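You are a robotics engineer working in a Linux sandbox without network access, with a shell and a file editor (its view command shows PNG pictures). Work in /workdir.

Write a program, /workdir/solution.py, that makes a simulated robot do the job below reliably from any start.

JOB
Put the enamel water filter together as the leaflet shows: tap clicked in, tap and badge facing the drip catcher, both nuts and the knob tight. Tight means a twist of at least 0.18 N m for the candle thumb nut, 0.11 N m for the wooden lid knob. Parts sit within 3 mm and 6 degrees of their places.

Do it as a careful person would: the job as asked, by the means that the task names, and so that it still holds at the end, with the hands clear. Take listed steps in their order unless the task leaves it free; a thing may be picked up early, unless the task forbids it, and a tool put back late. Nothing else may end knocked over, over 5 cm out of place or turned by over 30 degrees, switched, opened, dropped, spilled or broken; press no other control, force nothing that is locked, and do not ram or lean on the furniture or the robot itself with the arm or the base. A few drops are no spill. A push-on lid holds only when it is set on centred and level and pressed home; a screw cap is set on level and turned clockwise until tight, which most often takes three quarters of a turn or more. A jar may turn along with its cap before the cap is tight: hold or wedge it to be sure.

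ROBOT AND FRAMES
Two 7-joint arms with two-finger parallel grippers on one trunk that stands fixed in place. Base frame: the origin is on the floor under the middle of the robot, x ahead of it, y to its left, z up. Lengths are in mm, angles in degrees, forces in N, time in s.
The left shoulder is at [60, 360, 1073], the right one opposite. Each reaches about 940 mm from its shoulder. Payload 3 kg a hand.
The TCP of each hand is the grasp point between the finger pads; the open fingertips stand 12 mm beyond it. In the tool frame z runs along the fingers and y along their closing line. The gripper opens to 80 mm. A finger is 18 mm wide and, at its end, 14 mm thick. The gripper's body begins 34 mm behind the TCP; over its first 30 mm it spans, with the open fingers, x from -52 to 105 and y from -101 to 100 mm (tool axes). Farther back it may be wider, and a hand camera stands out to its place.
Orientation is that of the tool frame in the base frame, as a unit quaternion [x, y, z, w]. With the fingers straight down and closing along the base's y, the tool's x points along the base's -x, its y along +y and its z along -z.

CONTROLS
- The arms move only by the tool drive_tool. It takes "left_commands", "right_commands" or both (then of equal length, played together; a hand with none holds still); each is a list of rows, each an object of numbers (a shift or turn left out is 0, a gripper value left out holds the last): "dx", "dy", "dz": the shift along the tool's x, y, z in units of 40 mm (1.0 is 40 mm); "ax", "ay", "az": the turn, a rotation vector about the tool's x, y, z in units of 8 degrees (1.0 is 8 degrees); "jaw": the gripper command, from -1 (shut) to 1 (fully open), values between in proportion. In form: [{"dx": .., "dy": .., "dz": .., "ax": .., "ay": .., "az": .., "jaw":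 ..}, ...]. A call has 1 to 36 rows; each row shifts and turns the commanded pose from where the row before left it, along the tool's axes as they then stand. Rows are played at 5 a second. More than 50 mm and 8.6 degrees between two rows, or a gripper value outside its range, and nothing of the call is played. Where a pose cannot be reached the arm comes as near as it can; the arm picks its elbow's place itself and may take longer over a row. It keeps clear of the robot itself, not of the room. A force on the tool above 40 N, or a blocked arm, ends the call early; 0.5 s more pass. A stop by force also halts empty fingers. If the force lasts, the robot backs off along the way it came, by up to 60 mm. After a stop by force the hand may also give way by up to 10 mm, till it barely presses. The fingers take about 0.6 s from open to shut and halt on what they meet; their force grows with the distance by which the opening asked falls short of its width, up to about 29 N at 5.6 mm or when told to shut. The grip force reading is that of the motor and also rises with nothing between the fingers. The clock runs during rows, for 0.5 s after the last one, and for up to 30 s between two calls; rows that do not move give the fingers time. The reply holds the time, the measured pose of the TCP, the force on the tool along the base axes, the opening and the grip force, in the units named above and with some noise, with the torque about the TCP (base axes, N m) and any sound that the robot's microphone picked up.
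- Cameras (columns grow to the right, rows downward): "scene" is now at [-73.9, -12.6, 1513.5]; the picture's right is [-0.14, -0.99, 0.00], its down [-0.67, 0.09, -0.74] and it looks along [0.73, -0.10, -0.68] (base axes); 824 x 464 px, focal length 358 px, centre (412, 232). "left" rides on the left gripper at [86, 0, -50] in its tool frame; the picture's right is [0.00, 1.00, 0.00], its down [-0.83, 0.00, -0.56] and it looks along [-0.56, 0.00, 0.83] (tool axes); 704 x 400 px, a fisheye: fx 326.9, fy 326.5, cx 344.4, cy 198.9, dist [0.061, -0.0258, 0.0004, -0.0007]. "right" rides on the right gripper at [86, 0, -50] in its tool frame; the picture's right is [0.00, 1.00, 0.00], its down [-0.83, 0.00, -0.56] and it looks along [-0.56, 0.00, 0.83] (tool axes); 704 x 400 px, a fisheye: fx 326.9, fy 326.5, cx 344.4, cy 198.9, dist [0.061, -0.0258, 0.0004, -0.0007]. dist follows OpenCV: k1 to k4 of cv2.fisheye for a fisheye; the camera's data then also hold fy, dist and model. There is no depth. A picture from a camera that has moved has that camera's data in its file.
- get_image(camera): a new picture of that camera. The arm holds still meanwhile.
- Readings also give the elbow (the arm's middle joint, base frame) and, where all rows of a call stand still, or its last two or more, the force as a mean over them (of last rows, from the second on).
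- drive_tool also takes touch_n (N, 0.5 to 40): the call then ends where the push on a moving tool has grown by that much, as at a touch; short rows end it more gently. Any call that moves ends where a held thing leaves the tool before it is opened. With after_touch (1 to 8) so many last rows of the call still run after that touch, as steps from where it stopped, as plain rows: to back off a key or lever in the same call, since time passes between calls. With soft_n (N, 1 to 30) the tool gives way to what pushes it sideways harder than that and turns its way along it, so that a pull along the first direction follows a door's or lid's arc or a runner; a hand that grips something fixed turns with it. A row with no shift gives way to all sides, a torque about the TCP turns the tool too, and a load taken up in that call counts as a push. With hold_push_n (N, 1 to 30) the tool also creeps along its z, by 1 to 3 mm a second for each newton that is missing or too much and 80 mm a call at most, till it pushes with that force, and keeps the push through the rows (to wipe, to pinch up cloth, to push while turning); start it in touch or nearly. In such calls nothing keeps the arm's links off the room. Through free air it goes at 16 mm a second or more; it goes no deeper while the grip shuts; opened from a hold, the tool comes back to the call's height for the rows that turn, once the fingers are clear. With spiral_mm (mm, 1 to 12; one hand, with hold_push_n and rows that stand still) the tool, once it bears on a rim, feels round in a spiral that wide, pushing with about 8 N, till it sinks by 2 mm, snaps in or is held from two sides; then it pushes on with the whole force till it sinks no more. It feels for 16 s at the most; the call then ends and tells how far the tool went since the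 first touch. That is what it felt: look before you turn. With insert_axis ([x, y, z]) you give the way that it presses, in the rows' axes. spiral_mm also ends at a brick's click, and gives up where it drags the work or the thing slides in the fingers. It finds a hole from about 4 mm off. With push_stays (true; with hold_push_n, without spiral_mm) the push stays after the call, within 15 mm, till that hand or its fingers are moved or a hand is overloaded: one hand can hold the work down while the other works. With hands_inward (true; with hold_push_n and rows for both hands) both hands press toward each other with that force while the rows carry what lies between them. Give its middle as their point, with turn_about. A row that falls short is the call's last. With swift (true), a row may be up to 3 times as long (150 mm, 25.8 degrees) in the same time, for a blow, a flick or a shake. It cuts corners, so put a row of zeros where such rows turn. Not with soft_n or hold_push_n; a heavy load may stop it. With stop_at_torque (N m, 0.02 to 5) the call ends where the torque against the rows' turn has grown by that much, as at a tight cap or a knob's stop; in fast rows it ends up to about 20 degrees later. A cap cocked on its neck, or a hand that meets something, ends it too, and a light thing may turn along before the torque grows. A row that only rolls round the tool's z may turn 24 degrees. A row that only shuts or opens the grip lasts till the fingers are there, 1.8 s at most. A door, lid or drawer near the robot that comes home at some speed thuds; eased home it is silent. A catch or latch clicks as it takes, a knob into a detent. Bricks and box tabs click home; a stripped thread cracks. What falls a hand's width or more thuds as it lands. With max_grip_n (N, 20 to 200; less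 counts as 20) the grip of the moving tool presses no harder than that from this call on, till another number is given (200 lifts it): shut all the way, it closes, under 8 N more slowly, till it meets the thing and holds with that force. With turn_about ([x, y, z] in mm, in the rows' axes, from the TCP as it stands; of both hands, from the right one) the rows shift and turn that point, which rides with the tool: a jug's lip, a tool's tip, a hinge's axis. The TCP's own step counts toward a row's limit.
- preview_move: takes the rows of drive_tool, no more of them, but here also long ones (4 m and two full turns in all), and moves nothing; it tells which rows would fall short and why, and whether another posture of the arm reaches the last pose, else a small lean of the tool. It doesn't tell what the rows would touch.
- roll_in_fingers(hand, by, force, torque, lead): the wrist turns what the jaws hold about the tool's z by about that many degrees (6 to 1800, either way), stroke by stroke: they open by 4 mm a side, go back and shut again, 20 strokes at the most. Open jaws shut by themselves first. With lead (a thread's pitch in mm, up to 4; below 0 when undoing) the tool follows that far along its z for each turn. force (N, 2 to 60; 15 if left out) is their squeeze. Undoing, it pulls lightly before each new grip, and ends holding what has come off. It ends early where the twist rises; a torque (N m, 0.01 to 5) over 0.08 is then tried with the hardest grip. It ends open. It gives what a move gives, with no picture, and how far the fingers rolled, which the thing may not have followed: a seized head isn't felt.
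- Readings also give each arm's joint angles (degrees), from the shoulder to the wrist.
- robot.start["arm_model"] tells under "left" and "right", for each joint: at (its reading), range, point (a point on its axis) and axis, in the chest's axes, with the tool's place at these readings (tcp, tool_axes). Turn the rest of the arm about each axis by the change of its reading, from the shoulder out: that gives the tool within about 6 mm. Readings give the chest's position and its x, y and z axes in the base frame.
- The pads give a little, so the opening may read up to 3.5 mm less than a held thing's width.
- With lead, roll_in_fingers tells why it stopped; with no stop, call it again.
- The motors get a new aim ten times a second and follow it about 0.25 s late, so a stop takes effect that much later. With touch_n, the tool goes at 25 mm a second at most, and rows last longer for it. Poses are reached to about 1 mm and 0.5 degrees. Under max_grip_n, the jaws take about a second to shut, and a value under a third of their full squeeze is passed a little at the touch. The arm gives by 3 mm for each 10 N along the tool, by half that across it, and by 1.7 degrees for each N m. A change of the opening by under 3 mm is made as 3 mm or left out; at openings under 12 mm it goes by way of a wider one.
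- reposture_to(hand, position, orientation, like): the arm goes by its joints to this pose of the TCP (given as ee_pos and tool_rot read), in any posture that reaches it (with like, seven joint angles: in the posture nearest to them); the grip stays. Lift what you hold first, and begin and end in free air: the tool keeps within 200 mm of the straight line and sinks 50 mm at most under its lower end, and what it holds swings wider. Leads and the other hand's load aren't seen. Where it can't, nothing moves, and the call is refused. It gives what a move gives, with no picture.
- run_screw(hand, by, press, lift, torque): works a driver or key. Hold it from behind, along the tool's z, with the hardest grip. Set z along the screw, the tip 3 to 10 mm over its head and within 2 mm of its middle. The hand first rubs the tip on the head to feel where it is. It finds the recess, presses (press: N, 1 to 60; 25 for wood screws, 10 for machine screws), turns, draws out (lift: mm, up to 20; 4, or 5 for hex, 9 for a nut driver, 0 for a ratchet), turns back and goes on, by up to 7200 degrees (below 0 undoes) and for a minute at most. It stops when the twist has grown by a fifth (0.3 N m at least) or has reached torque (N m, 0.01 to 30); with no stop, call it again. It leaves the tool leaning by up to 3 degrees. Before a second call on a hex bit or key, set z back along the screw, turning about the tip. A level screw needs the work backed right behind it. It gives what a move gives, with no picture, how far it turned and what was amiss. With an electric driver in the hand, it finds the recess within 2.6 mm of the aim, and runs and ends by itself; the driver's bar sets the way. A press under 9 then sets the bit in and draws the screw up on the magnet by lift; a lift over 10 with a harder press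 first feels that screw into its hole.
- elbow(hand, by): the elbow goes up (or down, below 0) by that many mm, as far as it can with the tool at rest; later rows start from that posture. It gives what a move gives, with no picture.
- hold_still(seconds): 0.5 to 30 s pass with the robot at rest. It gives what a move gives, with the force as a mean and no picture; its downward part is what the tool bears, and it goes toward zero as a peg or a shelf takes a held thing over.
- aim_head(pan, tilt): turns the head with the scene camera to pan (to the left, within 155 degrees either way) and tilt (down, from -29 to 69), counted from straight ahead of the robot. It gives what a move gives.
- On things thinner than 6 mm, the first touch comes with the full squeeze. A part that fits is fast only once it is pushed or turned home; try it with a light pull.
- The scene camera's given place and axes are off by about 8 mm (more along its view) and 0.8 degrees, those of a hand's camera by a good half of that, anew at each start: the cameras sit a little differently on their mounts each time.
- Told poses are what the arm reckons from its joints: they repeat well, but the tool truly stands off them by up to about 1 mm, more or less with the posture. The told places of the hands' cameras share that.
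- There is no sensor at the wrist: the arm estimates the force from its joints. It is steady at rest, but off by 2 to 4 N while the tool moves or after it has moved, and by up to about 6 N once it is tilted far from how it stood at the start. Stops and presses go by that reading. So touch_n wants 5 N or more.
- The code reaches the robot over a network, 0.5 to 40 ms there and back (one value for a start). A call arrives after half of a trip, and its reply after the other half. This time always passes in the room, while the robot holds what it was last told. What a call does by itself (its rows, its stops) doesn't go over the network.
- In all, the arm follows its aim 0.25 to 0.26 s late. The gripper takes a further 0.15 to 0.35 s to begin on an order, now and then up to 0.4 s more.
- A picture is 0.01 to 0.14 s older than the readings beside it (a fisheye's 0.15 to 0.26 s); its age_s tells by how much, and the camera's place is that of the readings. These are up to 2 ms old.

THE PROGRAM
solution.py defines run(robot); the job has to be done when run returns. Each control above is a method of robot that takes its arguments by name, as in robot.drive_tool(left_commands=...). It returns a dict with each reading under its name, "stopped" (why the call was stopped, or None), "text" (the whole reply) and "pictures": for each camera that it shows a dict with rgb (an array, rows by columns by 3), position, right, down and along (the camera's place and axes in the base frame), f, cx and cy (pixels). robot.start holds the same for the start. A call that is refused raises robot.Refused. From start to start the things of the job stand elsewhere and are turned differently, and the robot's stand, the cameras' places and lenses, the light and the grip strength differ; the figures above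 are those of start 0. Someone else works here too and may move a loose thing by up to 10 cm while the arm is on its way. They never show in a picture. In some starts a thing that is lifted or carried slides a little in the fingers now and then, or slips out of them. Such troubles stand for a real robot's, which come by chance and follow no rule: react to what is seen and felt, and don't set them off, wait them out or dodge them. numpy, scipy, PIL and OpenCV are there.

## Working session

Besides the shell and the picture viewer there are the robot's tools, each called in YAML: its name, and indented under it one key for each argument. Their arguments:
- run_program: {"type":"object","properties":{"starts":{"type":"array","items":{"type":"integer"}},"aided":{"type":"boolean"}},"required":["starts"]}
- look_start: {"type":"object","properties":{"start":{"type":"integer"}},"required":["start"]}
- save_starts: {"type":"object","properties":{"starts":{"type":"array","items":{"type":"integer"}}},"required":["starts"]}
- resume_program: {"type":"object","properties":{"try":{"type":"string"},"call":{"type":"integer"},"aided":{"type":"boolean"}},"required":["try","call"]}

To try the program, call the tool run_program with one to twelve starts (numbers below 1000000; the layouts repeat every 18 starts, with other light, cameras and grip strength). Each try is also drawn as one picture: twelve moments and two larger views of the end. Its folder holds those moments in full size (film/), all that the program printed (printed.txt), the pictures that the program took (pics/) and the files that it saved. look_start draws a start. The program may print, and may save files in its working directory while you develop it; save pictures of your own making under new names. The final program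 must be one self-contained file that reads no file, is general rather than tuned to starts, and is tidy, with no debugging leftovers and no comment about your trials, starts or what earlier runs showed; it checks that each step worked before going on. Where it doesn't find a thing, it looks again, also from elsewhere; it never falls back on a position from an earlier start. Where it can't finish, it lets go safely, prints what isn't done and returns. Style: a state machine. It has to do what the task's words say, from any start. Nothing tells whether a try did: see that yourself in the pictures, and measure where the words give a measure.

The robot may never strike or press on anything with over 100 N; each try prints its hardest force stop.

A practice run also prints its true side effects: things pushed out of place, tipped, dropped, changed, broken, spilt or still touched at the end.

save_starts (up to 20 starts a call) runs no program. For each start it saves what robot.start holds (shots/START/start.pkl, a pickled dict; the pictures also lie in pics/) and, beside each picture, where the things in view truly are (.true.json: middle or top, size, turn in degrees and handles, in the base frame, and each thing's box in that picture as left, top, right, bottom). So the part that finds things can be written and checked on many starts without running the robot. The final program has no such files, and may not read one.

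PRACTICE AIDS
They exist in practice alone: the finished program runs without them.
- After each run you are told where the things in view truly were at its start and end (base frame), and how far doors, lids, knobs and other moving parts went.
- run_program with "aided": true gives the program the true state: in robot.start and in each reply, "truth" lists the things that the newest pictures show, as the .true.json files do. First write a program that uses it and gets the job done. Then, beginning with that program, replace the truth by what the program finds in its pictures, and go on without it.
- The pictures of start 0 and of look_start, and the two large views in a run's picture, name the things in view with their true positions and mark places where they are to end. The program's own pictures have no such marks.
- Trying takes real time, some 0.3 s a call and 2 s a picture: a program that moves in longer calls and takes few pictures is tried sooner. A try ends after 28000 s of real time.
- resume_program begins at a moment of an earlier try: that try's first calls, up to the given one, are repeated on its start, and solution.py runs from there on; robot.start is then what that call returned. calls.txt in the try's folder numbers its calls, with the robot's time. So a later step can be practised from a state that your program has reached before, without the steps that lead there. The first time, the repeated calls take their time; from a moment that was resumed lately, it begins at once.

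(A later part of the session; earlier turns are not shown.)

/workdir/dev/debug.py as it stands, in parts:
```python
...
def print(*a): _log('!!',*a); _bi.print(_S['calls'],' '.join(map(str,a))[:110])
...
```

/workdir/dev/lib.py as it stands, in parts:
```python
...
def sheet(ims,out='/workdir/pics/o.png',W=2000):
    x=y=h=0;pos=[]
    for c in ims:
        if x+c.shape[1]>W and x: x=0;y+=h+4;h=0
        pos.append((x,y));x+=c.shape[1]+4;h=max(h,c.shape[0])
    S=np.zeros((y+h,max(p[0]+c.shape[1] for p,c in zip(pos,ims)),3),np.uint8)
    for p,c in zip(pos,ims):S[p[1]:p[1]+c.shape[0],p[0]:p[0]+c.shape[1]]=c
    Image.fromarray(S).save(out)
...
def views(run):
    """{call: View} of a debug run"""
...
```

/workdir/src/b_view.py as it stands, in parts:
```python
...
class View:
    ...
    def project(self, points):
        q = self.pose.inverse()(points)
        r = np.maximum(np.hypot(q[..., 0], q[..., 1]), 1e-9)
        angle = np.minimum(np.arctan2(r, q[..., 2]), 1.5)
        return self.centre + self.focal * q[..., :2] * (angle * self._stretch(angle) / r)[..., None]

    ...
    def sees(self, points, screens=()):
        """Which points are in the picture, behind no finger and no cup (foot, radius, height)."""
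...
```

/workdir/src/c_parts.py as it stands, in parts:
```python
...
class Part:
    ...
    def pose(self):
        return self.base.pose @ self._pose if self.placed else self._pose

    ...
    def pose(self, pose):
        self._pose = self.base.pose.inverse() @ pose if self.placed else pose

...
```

run_program:
  starts: [102,126,127,128,129,130,131,132,133,134,135,136]
  aided: true

```text
start 102: the program ran to its end; ended at 1212 s after 828 calls; force stops 0; side effects: none; picture: runs/057_start102/film.png
truly, at the start (base frame, mm): oak filter stand middle [775.0, 77.0, 767.0], turned -92.0 degrees; drip catcher middle [672.0, 333.0, 741.0], turned -71.0 degrees; enamel tank middle [839.0, 308.0, 790.0], turned -71.0 degrees; enamel top chamber middle [914.0, -175.0, 790.0], turned 27.0 degrees; candle seal middle [662.0, -77.0, 735.0], turned -28.0 degrees; filter candle middle [595.0, -345.0, 766.0], turned -76.0 degrees; candle seal middle [780.0, -349.0, 735.0], turned -176.0 degrees; filter candle middle [715.0, -144.0, 766.0], turned -140.0 degrees; enamel lid middle [770.0, 559.0, 755.0], turned 103.0 degrees; push-in tap middle [614.0, 437.0, 772.0], turned -55.0 degrees; candle thumb nut middle [593.0, -58.0, 737.0], turned 168.0 degrees; candle thumb nut middle [596.0, -121.0, 737.0], turned 144.0 degrees; wooden lid knob middle [660.0, -297.0, 741.0], turned 63.0 degrees; tap rest middle [608.0, 432.0, 742.0], turned -55.0 degrees
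truly, at the end (base frame, mm): oak filter stand middle [663.0, 16.0, 767.0], turned -94.0 degrees; drip catcher middle [559.0, 24.0, 755.0], turned 86.0 degrees; enamel tank middle [706.0, 13.0, 856.0], turned -94.0 degrees; enamel top chamber middle [706.0, 14.0, 966.0], turned -93.0 degrees; filter candle middle [639.0, -392.0, 751.0], turned -138.0 degrees; filter candle middle [710.0, 53.0, 966.0], turned 140.0 degrees; enamel lid middle [770.0, 559.0, 755.0], turned 103.0 degrees; push-in tap middle [588.0, 22.0, 837.0], turned -94.0 degrees; candle thumb nut middle [597.0, -222.0, 737.0], turned 108.0 degrees; candle thumb nut middle [596.0, -121.0, 737.0], turned 144.0 degrees; wooden lid knob middle [660.0, -297.0, 741.0], turned 63.0 degrees; tap rest middle [608.0, 432.0, 742.0], turned -55.0 degrees
471 place_candles: the filter candle is no longer in the fingers
560 place_candles: the filter candle is not where it was seen last
649 place_candles: the filter candle is not where it was seen last
738 place_candles: the filter candle is not where it was seen last
827 place_candles: the filter candle is not where it was seen last
828 Not done: lid, filter candle, lid knob, thumb nut, thumb nut

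start 126: the program ran to its end; ended at 1985 s after 1253 calls; force stops 0; side effects: none; picture: runs/057_start126/film.png
truly, at the start (base frame, mm): oak filter stand middle [812.0, -127.0, 767.0], turned -88.0 degrees; drip catcher middle [629.0, 91.0, 741.0], turned -79.0 degrees; enamel tank middle [853.0, 143.0, 790.0], turned -139.0 degrees; enamel top chamber middle [807.0, -337.0, 790.0], turned -89.0 degrees; candle seal middle [595.0, -37.0, 735.0], turned -99.0 degrees; filter candle middle [656.0, -389.0, 766.0], turned -82.0 degrees; candle seal middle [804.0, -525.0, 735.0], turned 121.0 degrees; filter candle middle [887.0, -560.0, 766.0], turned -118.0 degrees; enamel lid middle [816.0, 416.0, 755.0], turned 157.0 degrees; push-in tap middle [686.0, 185.0, 772.0], turned -109.0 degrees; candle thumb nut middle [608.0, -241.0, 737.0], turned -161.0 degrees; candle thumb nut middle [741.0, -558.0, 737.0], turned -172.0 degrees; wooden lid knob middle [673.0, -605.0, 741.0], turned -35.0 degrees; tap rest middle [679.0, 188.0, 742.0], turned -109.0 degrees
truly, at the end (base frame, mm): oak filter stand middle [663.0, -82.0, 767.0], turned -91.0 degrees; drip catcher middle [559.0, -82.0, 755.0], turned -91.0 degrees; enamel tank middle [707.0, -82.0, 856.0], turned -90.0 degrees; enamel top chamber middle [705.0, -82.0, 966.0], turned -90.0 degrees; enamel lid middle [706.0, -80.0, 1044.0], turned 122.0 degrees; push-in tap middle [589.0, -81.0, 837.0], turned -90.0 degrees; wooden lid knob middle [706.0, -80.0, 1070.0], turned -70.0 degrees; bean packet middle [728.0, 640.0, 750.0], turned -6.0 degrees
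truly, parts that move: yellow mailer right inner wall turns from 90 (shut) to 0 (open) degrees: 0 at the start, 0 to 0 on the way, 0 at the end
988 fit_knob: the lid knob is no longer in the fingers
1044 fit_knob: the lid knob is no longer in the fingers
1253 The water filter is put together.

start 127: the program ran to its end; ended at 1884 s after 1126 calls; force stops 0; side effects: none; picture: runs/057_start127/film.png
truly, at the start (base frame, mm): oak filter stand middle [769.0, 41.0, 767.0], turned -87.0 degrees; drip catcher middle [574.0, 310.0, 741.0], turned -89.0 degrees; enamel tank middle [818.0, 308.0, 790.0], turned -106.0 degrees; enamel top chamber middle [833.0, -172.0, 790.0], turned -92.0 degrees; candle seal middle [583.0, -61.0, 735.0], turned 13.0 degrees; filter candle middle [738.0, -372.0, 766.0], turned -11.0 degrees; candle seal middle [674.0, -234.0, 735.0], turned -14.0 degrees; filter candle middle [627.0, -134.0, 766.0], turned -55.0 degrees; enamel lid middle [745.0, 581.0, 755.0], turned 152.0 degrees; push-in tap middle [615.0, 412.0, 772.0], turned -104.0 degrees; candle thumb nut middle [585.0, 23.0, 737.0], turned -75.0 degrees; candle thumb nut middle [635.0, -373.0, 737.0], turned 100.0 degrees; wooden lid knob middle [866.0, -330.0, 741.0], turned 96.0 degrees; tap rest middle [607.0, 414.0, 742.0], turned -104.0 degrees
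truly, at the end (base frame, mm): oak filter stand middle [663.0, 21.0, 767.0], turned -84.0 degrees; drip catcher middle [560.0, 10.0, 755.0], turned -84.0 degrees; enamel tank middle [707.0, 26.0, 856.0], turned -83.0 degrees; enamel top chamber middle [705.0, 26.0, 966.0], turned -83.0 degrees; enamel lid middle [705.0, 27.0, 1044.0], turned 61.0 degrees; push-in tap middle [589.0, 13.0, 837.0], turned -83.0 degrees; wooden lid knob middle [705.0, 27.0, 1070.0], turned 64.0 degrees; tap rest middle [607.0, 414.0, 742.0], turned -104.0 degrees
truly, parts that move: yellow mailer right inner wall turns from 90 (shut) to 0 (open) degrees: 0 at the start, 0 to 0 on the way, 0 at the end
1126 The water filter is put together.

start 128: the program ran to its end; ended at 1996 s after 1223 calls; force stops 0; side effects: none; picture: runs/057_start128/film.png
truly, at the start (base frame, mm): oak filter stand middle [791.0, 102.0, 767.0], turned -86.0 degrees; drip catcher middle [563.0, 249.0, 741.0], turned -82.0 degrees; enamel tank middle [886.0, 333.0, 790.0], turned -86.0 degrees; enamel top chamber middle [929.0, -167.0, 790.0], turned -32.0 degrees; candle seal middle [552.0, -81.0, 735.0], turned -156.0 degrees; filter candle middle [931.0, -332.0, 766.0], turned -50.0 degrees; candle seal middle [632.0, -358.0, 735.0], turned -169.0 degrees; filter candle middle [575.0, -230.0, 766.0], turned -107.0 degrees; enamel lid middle [827.0, 582.0, 755.0], turned 94.0 degrees; push-in tap middle [721.0, 326.0, 772.0], turned -127.0 degrees; candle thumb nut middle [591.0, 131.0, 737.0], turned 1.0 degrees; candle thumb nut middle [718.0, -118.0, 737.0], turned 2.0 degrees; wooden lid knob middle [774.0, -216.0, 741.0], turned -166.0 degrees; tap rest middle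 [714.0, 331.0, 742.0], turned -127.0 degrees
truly, at the end (base frame, mm): oak filter stand middle [664.0, -34.0, 767.0], turned -88.0 degrees; drip catcher middle [560.0, -38.0, 755.0], turned -88.0 degrees; enamel tank middle [708.0, -32.0, 856.0], turned -87.0 degrees; enamel top chamber middle [708.0, -33.0, 966.0], turned -89.0 degrees; enamel lid middle [707.0, -33.0, 1044.0], turned 17.0 degrees; push-in tap middle [590.0, -38.0, 837.0], turned -87.0 degrees; wooden lid knob middle [707.0, -33.0, 1070.0], turned -68.0 degrees; tap rest middle [714.0, 331.0, 742.0], turned -127.0 degrees
1223 The water filter is put together.

start 129: the program ran to its end; ended at 1830 s after 1121 calls; force stops 0; side effects: none; picture: runs/057_start129/film.png
truly, at the start (base frame, mm): oak filter stand middle [749.0, -21.0, 767.0], turned -86.0 degrees; drip catcher middle [644.0, 161.0, 741.0], turned -108.0 degrees; enamel tank middle [867.0, 218.0, 790.0], turned -79.0 degrees; enamel top chamber middle [886.0, -240.0, 790.0], turned -1.0 degrees; candle seal middle [680.0, -347.0, 735.0], turned 58.0 degrees; filter candle middle [733.0, -210.0, 766.0], turned -129.0 degrees; candle seal middle [753.0, -481.0, 735.0], turned 164.0 degrees; filter candle middle [592.0, -249.0, 766.0], turned 36.0 degrees; enamel lid middle [799.0, 433.0, 755.0], turned 178.0 degrees; push-in tap middle [682.0, 292.0, 772.0], turned -95.0 degrees; candle thumb nut middle [619.0, -171.0, 737.0], turned -117.0 degrees; candle thumb nut middle [626.0, -448.0, 737.0], turned 77.0 degrees; wooden lid knob middle [755.0, -311.0, 741.0], turned 12.0 degrees; tap rest middle [674.0, 293.0, 742.0], turned -95.0 degrees
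truly, at the end (base frame, mm): oak filter stand middle [666.0, -18.0, 767.0], turned -90.0 degrees; drip catcher middle [562.0, -18.0, 755.0], turned 90.0 degrees; enamel tank middle [709.0, -17.0, 856.0], turned -91.0 degrees; enamel top chamber middle [709.0, -18.0, 966.0], turned -89.0 degrees; enamel lid middle [710.0, -19.0, 1044.0], turned 102.0 degrees; push-in tap middle [591.0, -15.0, 837.0], turned -91.0 degrees; wooden lid knob middle [710.0, -19.0, 1070.0], turned 86.0 degrees; tap rest middle [674.0, 293.0, 742.0], turned -95.0 degrees; bean packet middle [728.0, 740.0, 750.0], turned -6.0 degrees
1121 The water filter is put together.

start 130: the program ran to its end; ended at 1641 s after 993 calls; force stops 0; side effects: none; picture: runs/057_start130/film.png
truly, at the start (base frame, mm): oak filter stand middle [776.0, -110.0, 767.0], turned -90.0 degrees; drip catcher middle [625.0, 61.0, 741.0], turned 67.0 degrees; enamel tank middle [876.0, 120.0, 790.0], turned -103.0 degrees; enamel top chamber middle [875.0, -346.0, 790.0], turned -160.0 degrees; candle seal middle [596.0, -253.0, 735.0], turned 95.0 degrees; filter candle middle [655.0, -370.0, 766.0], turned -133.0 degrees; candle seal middle [841.0, -493.0, 735.0], turned -144.0 degrees; filter candle middle [691.0, -502.0, 766.0], turned 140.0 degrees; enamel lid middle [722.0, 355.0, 755.0], turned -79.0 degrees; push-in tap middle [607.0, 177.0, 772.0], turned -112.0 degrees; candle thumb nut middle [591.0, -189.0, 737.0], turned 30.0 degrees; candle thumb nut middle [573.0, -468.0, 737.0], turned -126.0 degrees; wooden lid knob middle [613.0, -611.0, 741.0], turned -79.0 degrees; tap rest middle [600.0, 180.0, 742.0], turned -112.0 degrees
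truly, at the end (base frame, mm): oak filter stand middle [664.0, -111.0, 767.0], turned -90.0 degrees; drip catcher middle [560.0, -112.0, 755.0], turned 90.0 degrees; enamel tank middle [708.0, -111.0, 856.0], turned -90.0 degrees; enamel top chamber middle [707.0, -112.0, 966.0], turned -90.0 degrees; enamel lid middle [708.0, -111.0, 1044.0], turned -112.0 degrees; push-in tap middle [589.0, -110.0, 837.0], turned -90.0 degrees; wooden lid knob middle [708.0, -111.0, 1070.0], turned 83.0 degrees; bean packet middle [728.0, 640.0, 750.0], turned -6.0 degrees
truly, parts that move: yellow mailer right inner wall turns from 90 (shut) to 0 (open) degrees: 0 at the start, 0 to 0 on the way, 0 at the end
993 The water filter is put together.

start 131: the program ran to its end; ended at 2055 s after 1262 calls; force stops 0; side effects: none; picture: runs/057_start131/film.png
truly, at the start (base frame, mm): oak filter stand middle [776.0, 90.0, 767.0], turned -90.0 degrees; drip catcher middle [608.0, 270.0, 741.0], turned 20.0 degrees; enamel tank middle [803.0, 307.0, 790.0], turned -92.0 degrees; enamel top chamber middle [889.0, -171.0, 790.0], turned -21.0 degrees; candle seal middle [651.0, -84.0, 735.0], turned -33.0 degrees; filter candle middle [582.0, -45.0, 766.0], turned -119.0 degrees; candle seal middle [583.0, 157.0, 735.0], turned 59.0 degrees; filter candle middle [628.0, -154.0, 766.0], turned -41.0 degrees; enamel lid middle [801.0, 549.0, 755.0], turned -135.0 degrees; push-in tap middle [624.0, 451.0, 772.0], turned -92.0 degrees; candle thumb nut middle [728.0, -194.0, 737.0], turned 9.0 degrees; candle thumb nut middle [617.0, -340.0, 737.0], turned -172.0 degrees; wooden lid knob middle [691.0, -311.0, 741.0], turned 60.0 degrees; tap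 rest middle [616.0, 451.0, 742.0], turned -92.0 degrees
truly, at the end (base frame, mm): oak filter stand middle [664.0, -7.0, 767.0], turned -89.0 degrees; drip catcher middle [560.0, -8.0, 755.0], turned -89.0 degrees; enamel tank middle [709.0, -6.0, 856.0], turned -90.0 degrees; enamel top chamber middle [708.0, -7.0, 966.0], turned -90.0 degrees; enamel lid middle [707.0, -7.0, 1044.0], turned 148.0 degrees; push-in tap middle [590.0, -7.0, 837.0], turned -90.0 degrees; wooden lid knob middle [707.0, -7.0, 1070.0], turned 146.0 degrees; tap rest middle [616.0, 451.0, 742.0], turned -92.0 degrees
183 place_tank: the tank is no longer in the fingers
1262 The water filter is put together.

start 132: the program ran to its end; ended at 1808 s after 1138 calls; force stops 0; side effects: none; picture: runs/057_start132/film.png
truly, at the start (base frame, mm): oak filter stand middle [740.0, -28.0, 767.0], turned -88.0 degrees; drip catcher middle [601.0, 232.0, 741.0], turned -86.0 degrees; enamel tank middle [865.0, 210.0, 790.0], turned -83.0 degrees; enamel top chamber middle [850.0, -284.0, 790.0], turned -152.0 degrees; candle seal middle [653.0, -296.0, 735.0], turned -96.0 degrees; filter candle middle [587.0, -467.0, 766.0], turned -152.0 degrees; candle seal middle [582.0, -176.0, 735.0], turned -58.0 degrees; filter candle middle [644.0, -238.0, 766.0], turned -172.0 degrees; enamel lid middle [728.0, 513.0, 755.0], turned 140.0 degrees; push-in tap middle [690.0, 333.0, 772.0], turned -59.0 degrees; candle thumb nut middle [573.0, -238.0, 737.0], turned -45.0 degrees; candle thumb nut middle [693.0, -387.0, 737.0], turned -96.0 degrees; wooden lid knob middle [561.0, -66.0, 741.0], turned 89.0 degrees; tap rest middle [684.0, 329.0, 742.0], turned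 -59.0 degrees
truly, at the end (base frame, mm): oak filter stand middle [664.0, -39.0, 767.0], turned -90.0 degrees; drip catcher middle [560.0, -40.0, 755.0], turned -90.0 degrees; enamel tank middle [708.0, -38.0, 856.0], turned -89.0 degrees; enamel top chamber middle [708.0, -39.0, 966.0], turned -90.0 degrees; enamel lid middle [708.0, -39.0, 1044.0], turned 91.0 degrees; push-in tap middle [590.0, -41.0, 837.0], turned -89.0 degrees; wooden lid knob middle [708.0, -39.0, 1070.0], turned 70.0 degrees; tap rest middle [684.0, 329.0, 742.0], turned -59.0 degrees; bean packet middle [728.0, 740.0, 750.0], turned -6.0 degrees
truly, parts that move: yellow mailer right inner wall turns from 90 (shut) to 0 (open) degrees: 0 at the start, 0 to 0 on the way, 0 at the end
1138 The water filter is put together.

start 133: the program ran to its end; ended at 1774 s after 1081 calls; force stops 0; side effects: none; picture: runs/057_start133/film.png
truly, at the start (base frame, mm): oak filter stand middle [820.0, 33.0, 767.0], turned -94.0 degrees; drip catcher middle [687.0, 280.0, 741.0], turned -136.0 degrees; enamel tank middle [839.0, 280.0, 790.0], turned -91.0 degrees; enamel top chamber middle [816.0, -210.0, 790.0], turned -87.0 degrees; candle seal middle [571.0, -114.0, 735.0], turned 109.0 degrees; filter candle middle [654.0, -122.0, 766.0], turned -153.0 degrees; candle seal middle [854.0, -342.0, 735.0], turned -156.0 degrees; filter candle middle [648.0, -346.0, 766.0], turned 51.0 degrees; enamel lid middle [824.0, 542.0, 755.0], turned -45.0 degrees; push-in tap middle [695.0, 371.0, 772.0], turned -81.0 degrees; candle thumb nut middle [628.0, 8.0, 737.0], turned -14.0 degrees; candle thumb nut middle [648.0, -280.0, 737.0], turned -67.0 degrees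; wooden lid knob middle [665.0, -412.0, 741.0], turned 74.0 degrees; tap rest middle [687.0, 370.0, 742.0], turned -81.0 degrees
truly, at the end (base frame, mm): oak filter stand middle [667.0, 21.0, 767.0], turned -90.0 degrees; drip catcher middle [563.0, 20.0, 755.0], turned -90.0 degrees; enamel tank middle [711.0, 21.0, 856.0], turned -89.0 degrees; enamel top chamber middle [711.0, 20.0, 966.0], turned -90.0 degrees; enamel lid middle [711.0, 19.0, 1044.0], turned -155.0 degrees; push-in tap middle [593.0, 19.0, 837.0], turned -89.0 degrees; wooden lid knob middle [711.0, 19.0, 1070.0], turned -51.0 degrees; tap rest middle [687.0, 370.0, 742.0], turned -81.0 degrees
1081 The water filter is put together.

start 134: the program ran to its end; ended at 1911 s after 1195 calls; force stops 0; side effects: none; picture: runs/057_start134/film.png
truly, at the start (base frame, mm): oak filter stand middle [839.0, -13.0, 767.0], turned -89.0 degrees; drip catcher middle [606.0, 187.0, 741.0], turned 172.0 degrees; enamel tank middle [774.0, 247.0, 790.0], turned -88.0 degrees; enamel top chamber middle [823.0, -265.0, 790.0], turned 14.0 degrees; candle seal middle [612.0, 67.0, 735.0], turned 45.0 degrees; filter candle middle [575.0, -214.0, 766.0], turned -79.0 degrees; candle seal middle [677.0, -346.0, 735.0], turned -164.0 degrees; filter candle middle [762.0, -420.0, 766.0], turned 123.0 degrees; enamel lid middle [795.0, 502.0, 755.0], turned 156.0 degrees; push-in tap middle [615.0, 327.0, 772.0], turned -55.0 degrees; candle thumb nut middle [570.0, -293.0, 737.0], turned 125.0 degrees; candle thumb nut middle [774.0, -519.0, 737.0], turned -26.0 degrees; wooden lid knob middle [612.0, -123.0, 741.0], turned -91.0 degrees; tap rest middle [609.0, 322.0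, 742.0], turned -55.0 degrees
truly, at the end (base frame, mm): oak filter stand middle [665.0, -48.0, 767.0], turned -89.0 degrees; drip catcher middle [561.0, -49.0, 755.0], turned 91.0 degrees; enamel tank middle [709.0, -47.0, 856.0], turned -90.0 degrees; enamel top chamber middle [707.0, -48.0, 966.0], turned -89.0 degrees; enamel lid middle [708.0, -48.0, 1044.0], turned 126.0 degrees; push-in tap middle [591.0, -48.0, 837.0], turned -90.0 degrees; wooden lid knob middle [708.0, -48.0, 1070.0], turned -30.0 degrees; tap rest middle [609.0, 322.0, 742.0], turned -55.0 degrees; bean packet middle [728.0, 740.0, 750.0], turned -6.0 degrees
truly, parts that move: yellow mailer right inner wall turns from 90 (shut) to 0 (open) degrees: 0 at the start, 0 to 0 on the way, 0 at the end
1195 The water filter is put together.

start 135: the program ran to its end; ended at 1813 s after 1130 calls; force stops 0; side effects: none; picture: runs/057_start135/film.png
truly, at the start (base frame, mm): oak filter stand middle [789.0, 26.0, 767.0], turned -87.0 degrees; drip catcher middle [655.0, 213.0, 741.0], turned 94.0 degrees; enamel tank middle [839.0, 309.0, 790.0], turned -84.0 degrees; enamel top chamber middle [838.0, -227.0, 790.0], turned -89.0 degrees; candle seal middle [586.0, -8.0, 735.0], turned -139.0 degrees; filter candle middle [662.0, -444.0, 766.0], turned 154.0 degrees; candle seal middle [646.0, -130.0, 735.0], turned 10.0 degrees; filter candle middle [814.0, -369.0, 766.0], turned -21.0 degrees; enamel lid middle [715.0, 551.0, 755.0], turned 62.0 degrees; push-in tap middle [645.0, 323.0, 772.0], turned -112.0 degrees; candle thumb nut middle [688.0, -184.0, 737.0], turned 60.0 degrees; candle thumb nut middle [558.0, 110.0, 737.0], turned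 139.0 degrees; wooden lid knob middle [633.0, -294.0, 741.0], turned -173.0 degrees; tap rest middle [638.0, 326.0, 742.0], turned -112.0 degrees
truly, at the end (base frame, mm): oak filter stand middle [664.0, -26.0, 767.0], turned -83.0 degrees; drip catcher middle [561.0, -39.0, 755.0], turned 97.0 degrees; enamel tank middle [708.0, -20.0, 856.0], turned -82.0 degrees; enamel top chamber middle [708.0, -20.0, 966.0], turned -83.0 degrees; enamel lid middle [708.0, -20.0, 1044.0], turned -5.0 degrees; push-in tap middle [590.0, -36.0, 837.0], turned -82.0 degrees; wooden lid knob middle [708.0, -20.0, 1070.0], turned -79.0 degrees; tap rest middle [638.0, 326.0, 742.0], turned -112.0 degrees
truly, parts that move: yellow mailer right inner wall turns from 90 (shut) to 0 (open) degrees: 0 at the start, 0 to 0 on the way, 0 at the end
909 fit_knob: the lid knob is no longer in the fingers
1130 The water filter is put together.

start 136: the program ran to its end; ended at 1853 s after 1117 calls; force stops 0; side effects: none; picture: runs/057_start136/film.png
truly, at the start (base frame, mm): oak filter stand middle [783.0, -73.0, 767.0], turned -91.0 degrees; drip catcher middle [611.0, 91.0, 741.0], turned -144.0 degrees; enamel tank middle [826.0, 149.0, 790.0], turned -101.0 degrees; enamel top chamber middle [879.0, -331.0, 790.0], turned 122.0 degrees; candle seal middle [589.0, -83.0, 735.0], turned 172.0 degrees; filter candle middle [668.0, -244.0, 766.0], turned -163.0 degrees; candle seal middle [579.0, -167.0, 735.0], turned -37.0 degrees; filter candle middle [679.0, -487.0, 766.0], turned -26.0 degrees; enamel lid middle [775.0, 420.0, 755.0], turned 11.0 degrees; push-in tap middle [593.0, 279.0, 772.0], turned -110.0 degrees; candle thumb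 nut middle [566.0, -454.0, 737.0], turned 146.0 degrees; candle thumb nut middle [898.0, -517.0, 737.0], turned 115.0 degrees; wooden lid knob middle [628.0, -323.0, 741.0], turned -63.0 degrees; tap rest middle [585.0, 281.0, 742.0], turned -110.0 degrees
truly, at the end (base frame, mm): oak filter stand middle [665.0, -80.0, 767.0], turned -90.0 degrees; drip catcher middle [561.0, -80.0, 755.0], turned 90.0 degrees; enamel tank middle [709.0, -79.0, 856.0], turned -91.0 degrees; enamel top chamber middle [709.0, -80.0, 966.0], turned -91.0 degrees; enamel lid middle [710.0, -79.0, 1044.0], turned -21.0 degrees; push-in tap middle [590.0, -77.0, 837.0], turned -91.0 degrees; wooden lid knob middle [710.0, -79.0, 1070.0], turned -96.0 degrees; tap rest middle [585.0, 281.0, 742.0], turned -110.0 degrees; bean packet middle [728.0, 690.0, 750.0], turned -6.0 degrees
truly, parts that move: yellow mailer right inner wall turns from 90 (shut) to 0 (open) degrees: 0 at the start, 0 to 0 on the way, 0 at the end
254 place_seals: the candle seal is not where it was seen last
1117 The water filter is put together.
```

```bash
cd /workdir; awk '$1>=440 && $1<=520' runs/057_start102/log.txt | cut -c1-190 | head -40; sed -n '462,472p' runs/057_start102/calls.txt | cut -c1-260; grep -h -B6 'no longer in the fingers' runs/05[1467]*/log.txt | grep 'STOP\|no longer\|heard' | cut -c1-150
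```

```text
 442  717     hold filter candle True 63/68 [ 0.7 -0.  -1.4] [-0.5 -0.2 -0.3] err [0.3 0.3 1.3]
 442  717     see top chamber 75/79 [706.7  13.9 907.3]  err [ 0.7 -0.1  1.3] yaw 0.5
 449  742    lowered to 0.2 above [709.4  51.4 998.1] F [0.  0.8 2.4] open 44.5
 454  750     see filter candle 67/81 [710.   52.1 930.6] tilt 0.4 err [ 0.1 -0.7  0.6]
 454  750    confirm filter candle True
 454  750   plan filter candle 4.5 right [ 594. -345.  798.] yaw 60 lean 0 -> [705. -25. 998.] yaw 88 lean 0
 460  760     see filter candle 81/81 [ 594.3 -344.6  730.1]  err [-0.7  0.4  0.1]
 464  767     see filter candle 64/76 [ 594.4 -344.7  729.9]  err [-0.6  0.3 -0.1]
 471  776     STOP stopped in row 4 (right hand): the held thing left the tool; the commanded pose is now the measured one
 471  776 !! place_candles: the filter candle is no longer in the fingers
 471  776 == recover
 471  776 == take_stock
 494  803   stock missing ['filter candle']
 520  837   stock missing ['filter candle']
462 766.1 s drive_tool
463 767.1 s hold_still
464 767.1 s get_image
465 768.1 s drive_tool
466 769.0 s drive_tool
467 769.9 s drive_tool
468 770.8 s drive_tool
469 772.8 s drive_tool
470 774.3 s drive_tool
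471 776.3 s drive_tool
472 777.9 s drive_tool
 166  290     STOP stopped in row 5 (left hand): the held thing left the tool; the commanded pose is now the measured one
 166  290 !! place_tank: the tank is no longer in the fingers
 915 1527     STOP stopped in row 5 (left hand): the held thing left the tool; the commanded pose is now the measured one
 915 1527 !! place_lid: the lid is no longer in the fingers
 945 1548     heard: thud
 945 1548     STOP stopped in row 6 (left hand): the held thing left the tool; the commanded pose is now the measured one
 945 1548 !! place_lid: the lid is no longer in the fingers
 233  406     STOP stopped in row 5 (right hand): the held thing left the tool; the commanded pose is now the measured one
 233  406 !! place_tank: the tank is no longer in the fingers
 611  978     STOP stopped in row 4 (right hand): the held thing left the tool; the commanded pose is now the measured one
 611  978 !! place_candles: the filter candle is no longer in the fingers
 792 1310     STOP stopped in row 5 (left hand): the held thing left the tool; the commanded pose is now the measured one
 792 1310 !! place_lid: the lid is no longer in the fingers
 471  776     STOP stopped in row 4 (right hand): the held thing left the tool; the commanded pose is now the measured one
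 471  776 !! place_candles: the filter candle is no longer in the fingers
 988 1612     heard: thud
 988 1612     STOP stopped in row 16 (right hand): the held thing left the tool; the commanded pose is now the measured one
 988 1612 !! fit_knob: the lid knob is no longer in the fingers
1044 1678     STOP stopped in row 5 (right hand): the held thing left the tool; the commanded pose is now the measured one
1044 1678 !! fit_knob: the lid knob is no longer in the fingers
 183  323     heard: thud
 183  323     STOP stopped in row 11 (left hand): the held thing left the tool; the commanded pose is now the measured one
 183  323 !! place_tank: the tank is no longer in the fingers
 909 1483     heard: thud
 909 1483     STOP stopped in row 23 (right hand): the held thing left the tool; the commanded pose is now the measured one
 909 1483 !! fit_knob: the lid knob is no longer in the fingers
```

```bash
cd /workdir/dev; cat > t106.py <<'E'
from lib import *
V=views('057_start102'); ims=[]; print([c for c in V.calls if 455<c<560])
for c in [464]+[c for c in V.calls if 471<c<=494][4:7]:
    v=V[c]; ims.append(v.rgb.astype(np.uint8)[::-1,::-1]); print(c,[(t['centre'],t['yaw'],t['tilt']) for t in v.truth if 'filter candle' in t['name']])
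sheet(ims,W=1500)
E
python3 t106.py; cd ..; for x in "057_start126 975 1060" "057_start135 900 945" "057_start131 170 235" "057_start136 235 290"; do set -- $x; echo $1; awk -v a=$2 -v b=$3 '$1>=a && $1<=b' runs/$1/log.txt | grep -v '==\|turn \|see stand' | cut -c1-160 | head -14; done
```

```text
[460, 464, 476, 480, 483, 488, 491, 494, 499, 502, 505, 510, 514, 517, 520, 525, 528, 531, 536, 539, 542, 546, 549, 553, 556, 559]
464 [([595.0, -345.0, 766.0], -76.0, 0), ([710.0, 53.0, 966.0], 140.0, 0)]
491 [([639.0, -392.0, 751.0], -138.0, 90), ([710.0, 53.0, 966.0], 140.0, 0)]
494 [([639.0, -392.0, 751.0], -138.0, 90), ([710.0, 53.0, 966.0], 140.0, 0)]
057_start126
 977 1594     see lid knob 48/48 [ 672.8 -604.6  731.3]  err [-0.2  0.4  1.3]
 981 1601     see lid knob 48/48 [ 672.3 -604.4  731.2]  err [-0.7  0.6  1.2]
 988 1612     heard: thud
 988 1612     STOP stopped in row 16 (right hand): the held thing left the tool; the commanded pose is now the measured one
 988 1612 !! fit_knob: the lid knob is no longer in the fingers
1015 1645   stock missing []
1029 1657    facing 1.0 0.7 tank 0 mber 0  lid 217  nut -73  nut -53
1029 1657   plan lid knob 1.6 right [ 618. -584.  747.] yaw -0 lean 0 -> [ 706.  -82. 1080.] yaw 90 lean 0
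1034 1664     see lid knob 48/48 [ 617.3 -583.6  731.4]  err [-0.7 -0.6  1.4]
1038 1671     see lid knob 48/48 [ 616.9 -583.7  731.2]  err [-1.1 -0.7  1.2]
1044 1678     STOP stopped in row 5 (right hand): the held thing left the tool; the commanded pose is now the measured one
1044 1678 !! fit_knob: the lid knob is no longer in the fingers
057_start135
 902 1470     see lid knob 48/48 [ 632.7 -294.   730.9]  err [-0.3  0.   0.9]
 909 1483     heard: thud
 909 1483     STOP stopped in row 23 (right hand): the held thing left the tool; the commanded pose is now the measured one
 909 1483 !! fit_knob: the lid knob is no longer in the fingers
 932 1511   stock missing []
057_start131
 170  305     see tank 88/99 [802.5 307.6 730.3]  err [-0.5  0.6  0.3] yaw 0.1
 174  312     see tank 72/78 [802.1 308.  731.3]  err [-0.9  1.   1.3] yaw 0.1
 182  320     hold tank True 69/75 [ 1.2  0.  -0.6] [1.5 0.1 0.6] err [-0.4 -0.1  0.2] yaw -1.5 tilt 1
 183  323     heard: thud
 183  323     STOP stopped in row 11 (left hand): the held thing left the tool; the commanded pose is now the measured one
 183  323 !! place_tank: the tank is no longer in the fingers
 213  364     yaw tank True 1.8 err [-0.1  0.2  0. ] yaw -0.2
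 213  364     yaw top chamber True 68.8 err [ 0.1 -0.2  0. ] yaw -0.2
 213  364   stock missing []
 213  364   plan tank 0.4 left [802. 292. 830.] yaw -28 lean 0 -> [744.  68. 896.] yaw -28 lean 0
 218  380     see tank 91/100 [763.1 218.6 730. ]  err [0.1 0.6 0. ] yaw -0.2
 222  387     see tank 77/79 [763.3 218.8 731.2]  err [0.3 0.8 1.2] yaw -0.2
 230  395     hold tank True 74/75 [ 0.3 -0.1 -0.4] [-1.5  0.2 -0.1] err [0.1 0.2 0.5] yaw -0.2 tilt 2
 234  402     hold tank True 69/81 [-0.3  0.2 -0.6] [-2.   0.1  0.2] err [0.1 0.9 0.7] yaw -0.1
057_start136
 242  424     see top chamber 79/81 [706.9 -81.3 905.8] tilt 0.0 err [ 0.8 -1.3 -0.2] yaw 0.7
 242  424    confirm top chamber True
 242  424     yaw top chamber True 1.2 err [ 0.9 -1.3  0. ] yaw 0.2
 242  424   plan candle seal 4.2 left [596. 408. 744.] yaw -135 lean 0 -> [ 706.  -42. 1002.] yaw -89 lean 0
 247  435     search candle seal False [596.1 408.3 730. ] err [-46.9 -86.7   0. ]
 247  435     see candle seal 0/60 [596.1 408.3 730. ]  err [-46.9 -86.7   0. ]
 247  435     search candle seal False [596.1 408.3 730. ] err [-46.9 -86.7   0. ]
 250  437     search candle seal False [596.1 408.3 730. ] err [-46.9 -86.7   0. ]
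 250  437     see candle seal 0/60 [596.1 408.3 730. ]  err [-46.9 -86.7   0. ]
 250  437     search candle seal False [596.1 408.3 730. ] err [-46.9 -86.7   0. ]
 253  439     search candle seal False [596.1 408.3 730. ] err [-46.9 -86.7   0. ]
 253  439     see candle seal 0/60 [596.1 408.3 730. ]  err [-46.9 -86.7   0. ]
 253  439     search candle seal False [596.1 408.3 730. ] err [-46.9 -86.7   0. ]
 254  441 !! place_seals: the candle seal is not where it was seen last
```

View /workdir/pics/o.png

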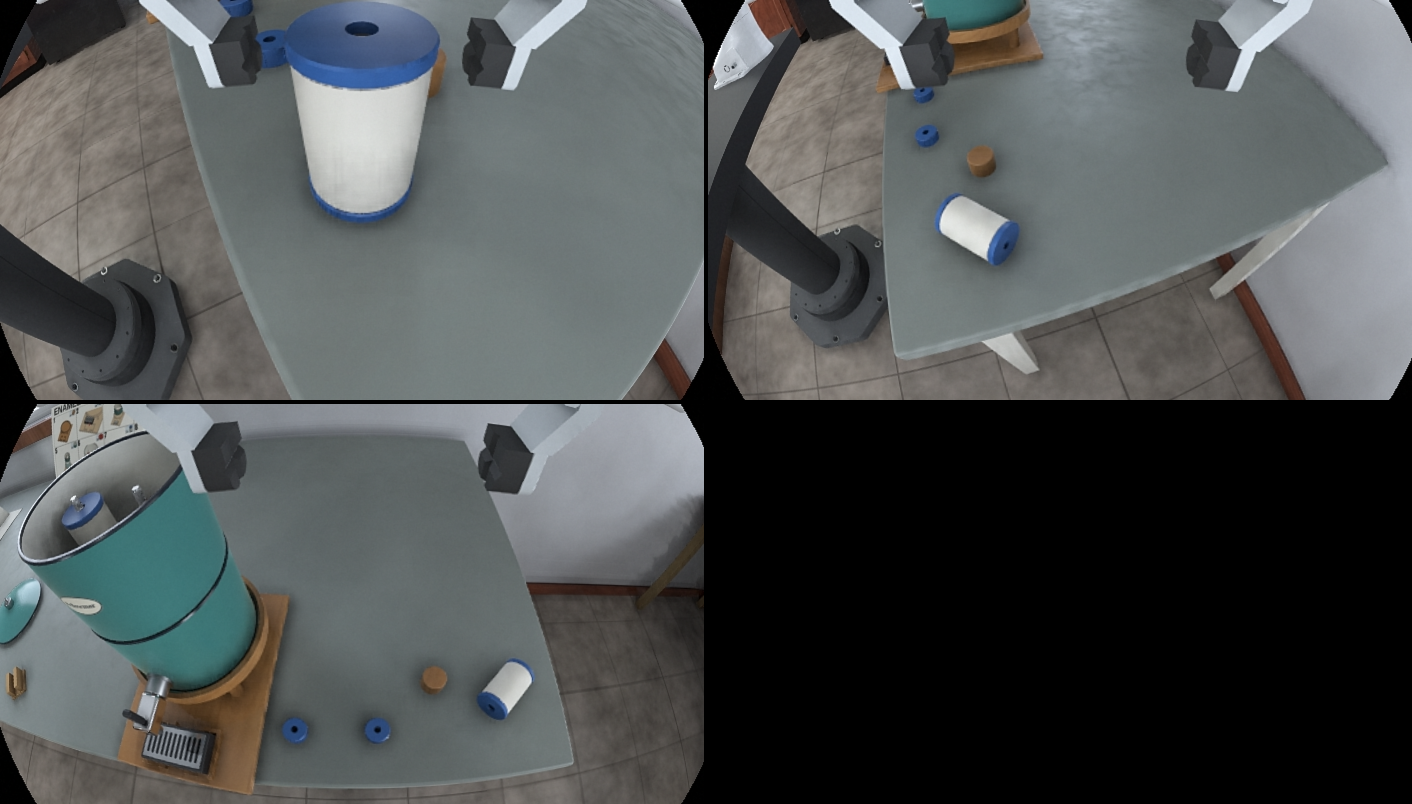

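```bash
cd /workdir; ls runs | grep -c start; for f in runs/*/printed.txt; do grep -H 'no longer in the fingers' $f; done | sed 's#runs/##; s#/printed.txt:# #' | awk '{print $1,$2,$5,$6}' | tr '\n' ';'; echo; grep -l 'push' runs/*/log.txt | wc -l; cd dev; cat > t107.py <<'E'
from lib import *
V=views('057_start102'); ims=[]
for c in V.calls:
    if c<=471: continue
    v=V[c]; p=np.array([639,-392,751.])
    if v.sees(p[None])[0] and np.linalg.norm(v.pose.p-p)<400:
        u=v.project(p).astype(int); a=v.rgb[max(u[1]-55,0):u[1]+55,max(u[0]-60,0):u[0]+60].astype(np.uint8)
        ims.append(cv2.resize(a,None,fx=4,fy=4,interpolation=cv2.INTER_CUBIC)[::-1,::-1])
    if len(ims)==6: break
v=V[464]; ims.append(cv2.resize(v.rgb[170:400,250:430].astype(np.uint8),None,fx=2,fy=2,interpolation=cv2.INTER_CUBIC)[::-1,::-1])
sheet(ims)
E
python3 t107.py
```

```text
135
041_start3 place_lid: is no;044_start0 84 drip catcher;047_start11 73 candle seal;047_start11 161 tank is;051_start74 166 tank is;054_start101 915 lid is;054_start92 945 lid is;056_start105 233 tank is;056_start105 611 filter candle;056_start111 792 lid is;057_start102 471 filter candle;057_start126 988 lid knob;057_start126 1044 lid knob;057_start131 183 tank is;057_start135 909 lid knob;
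61
```

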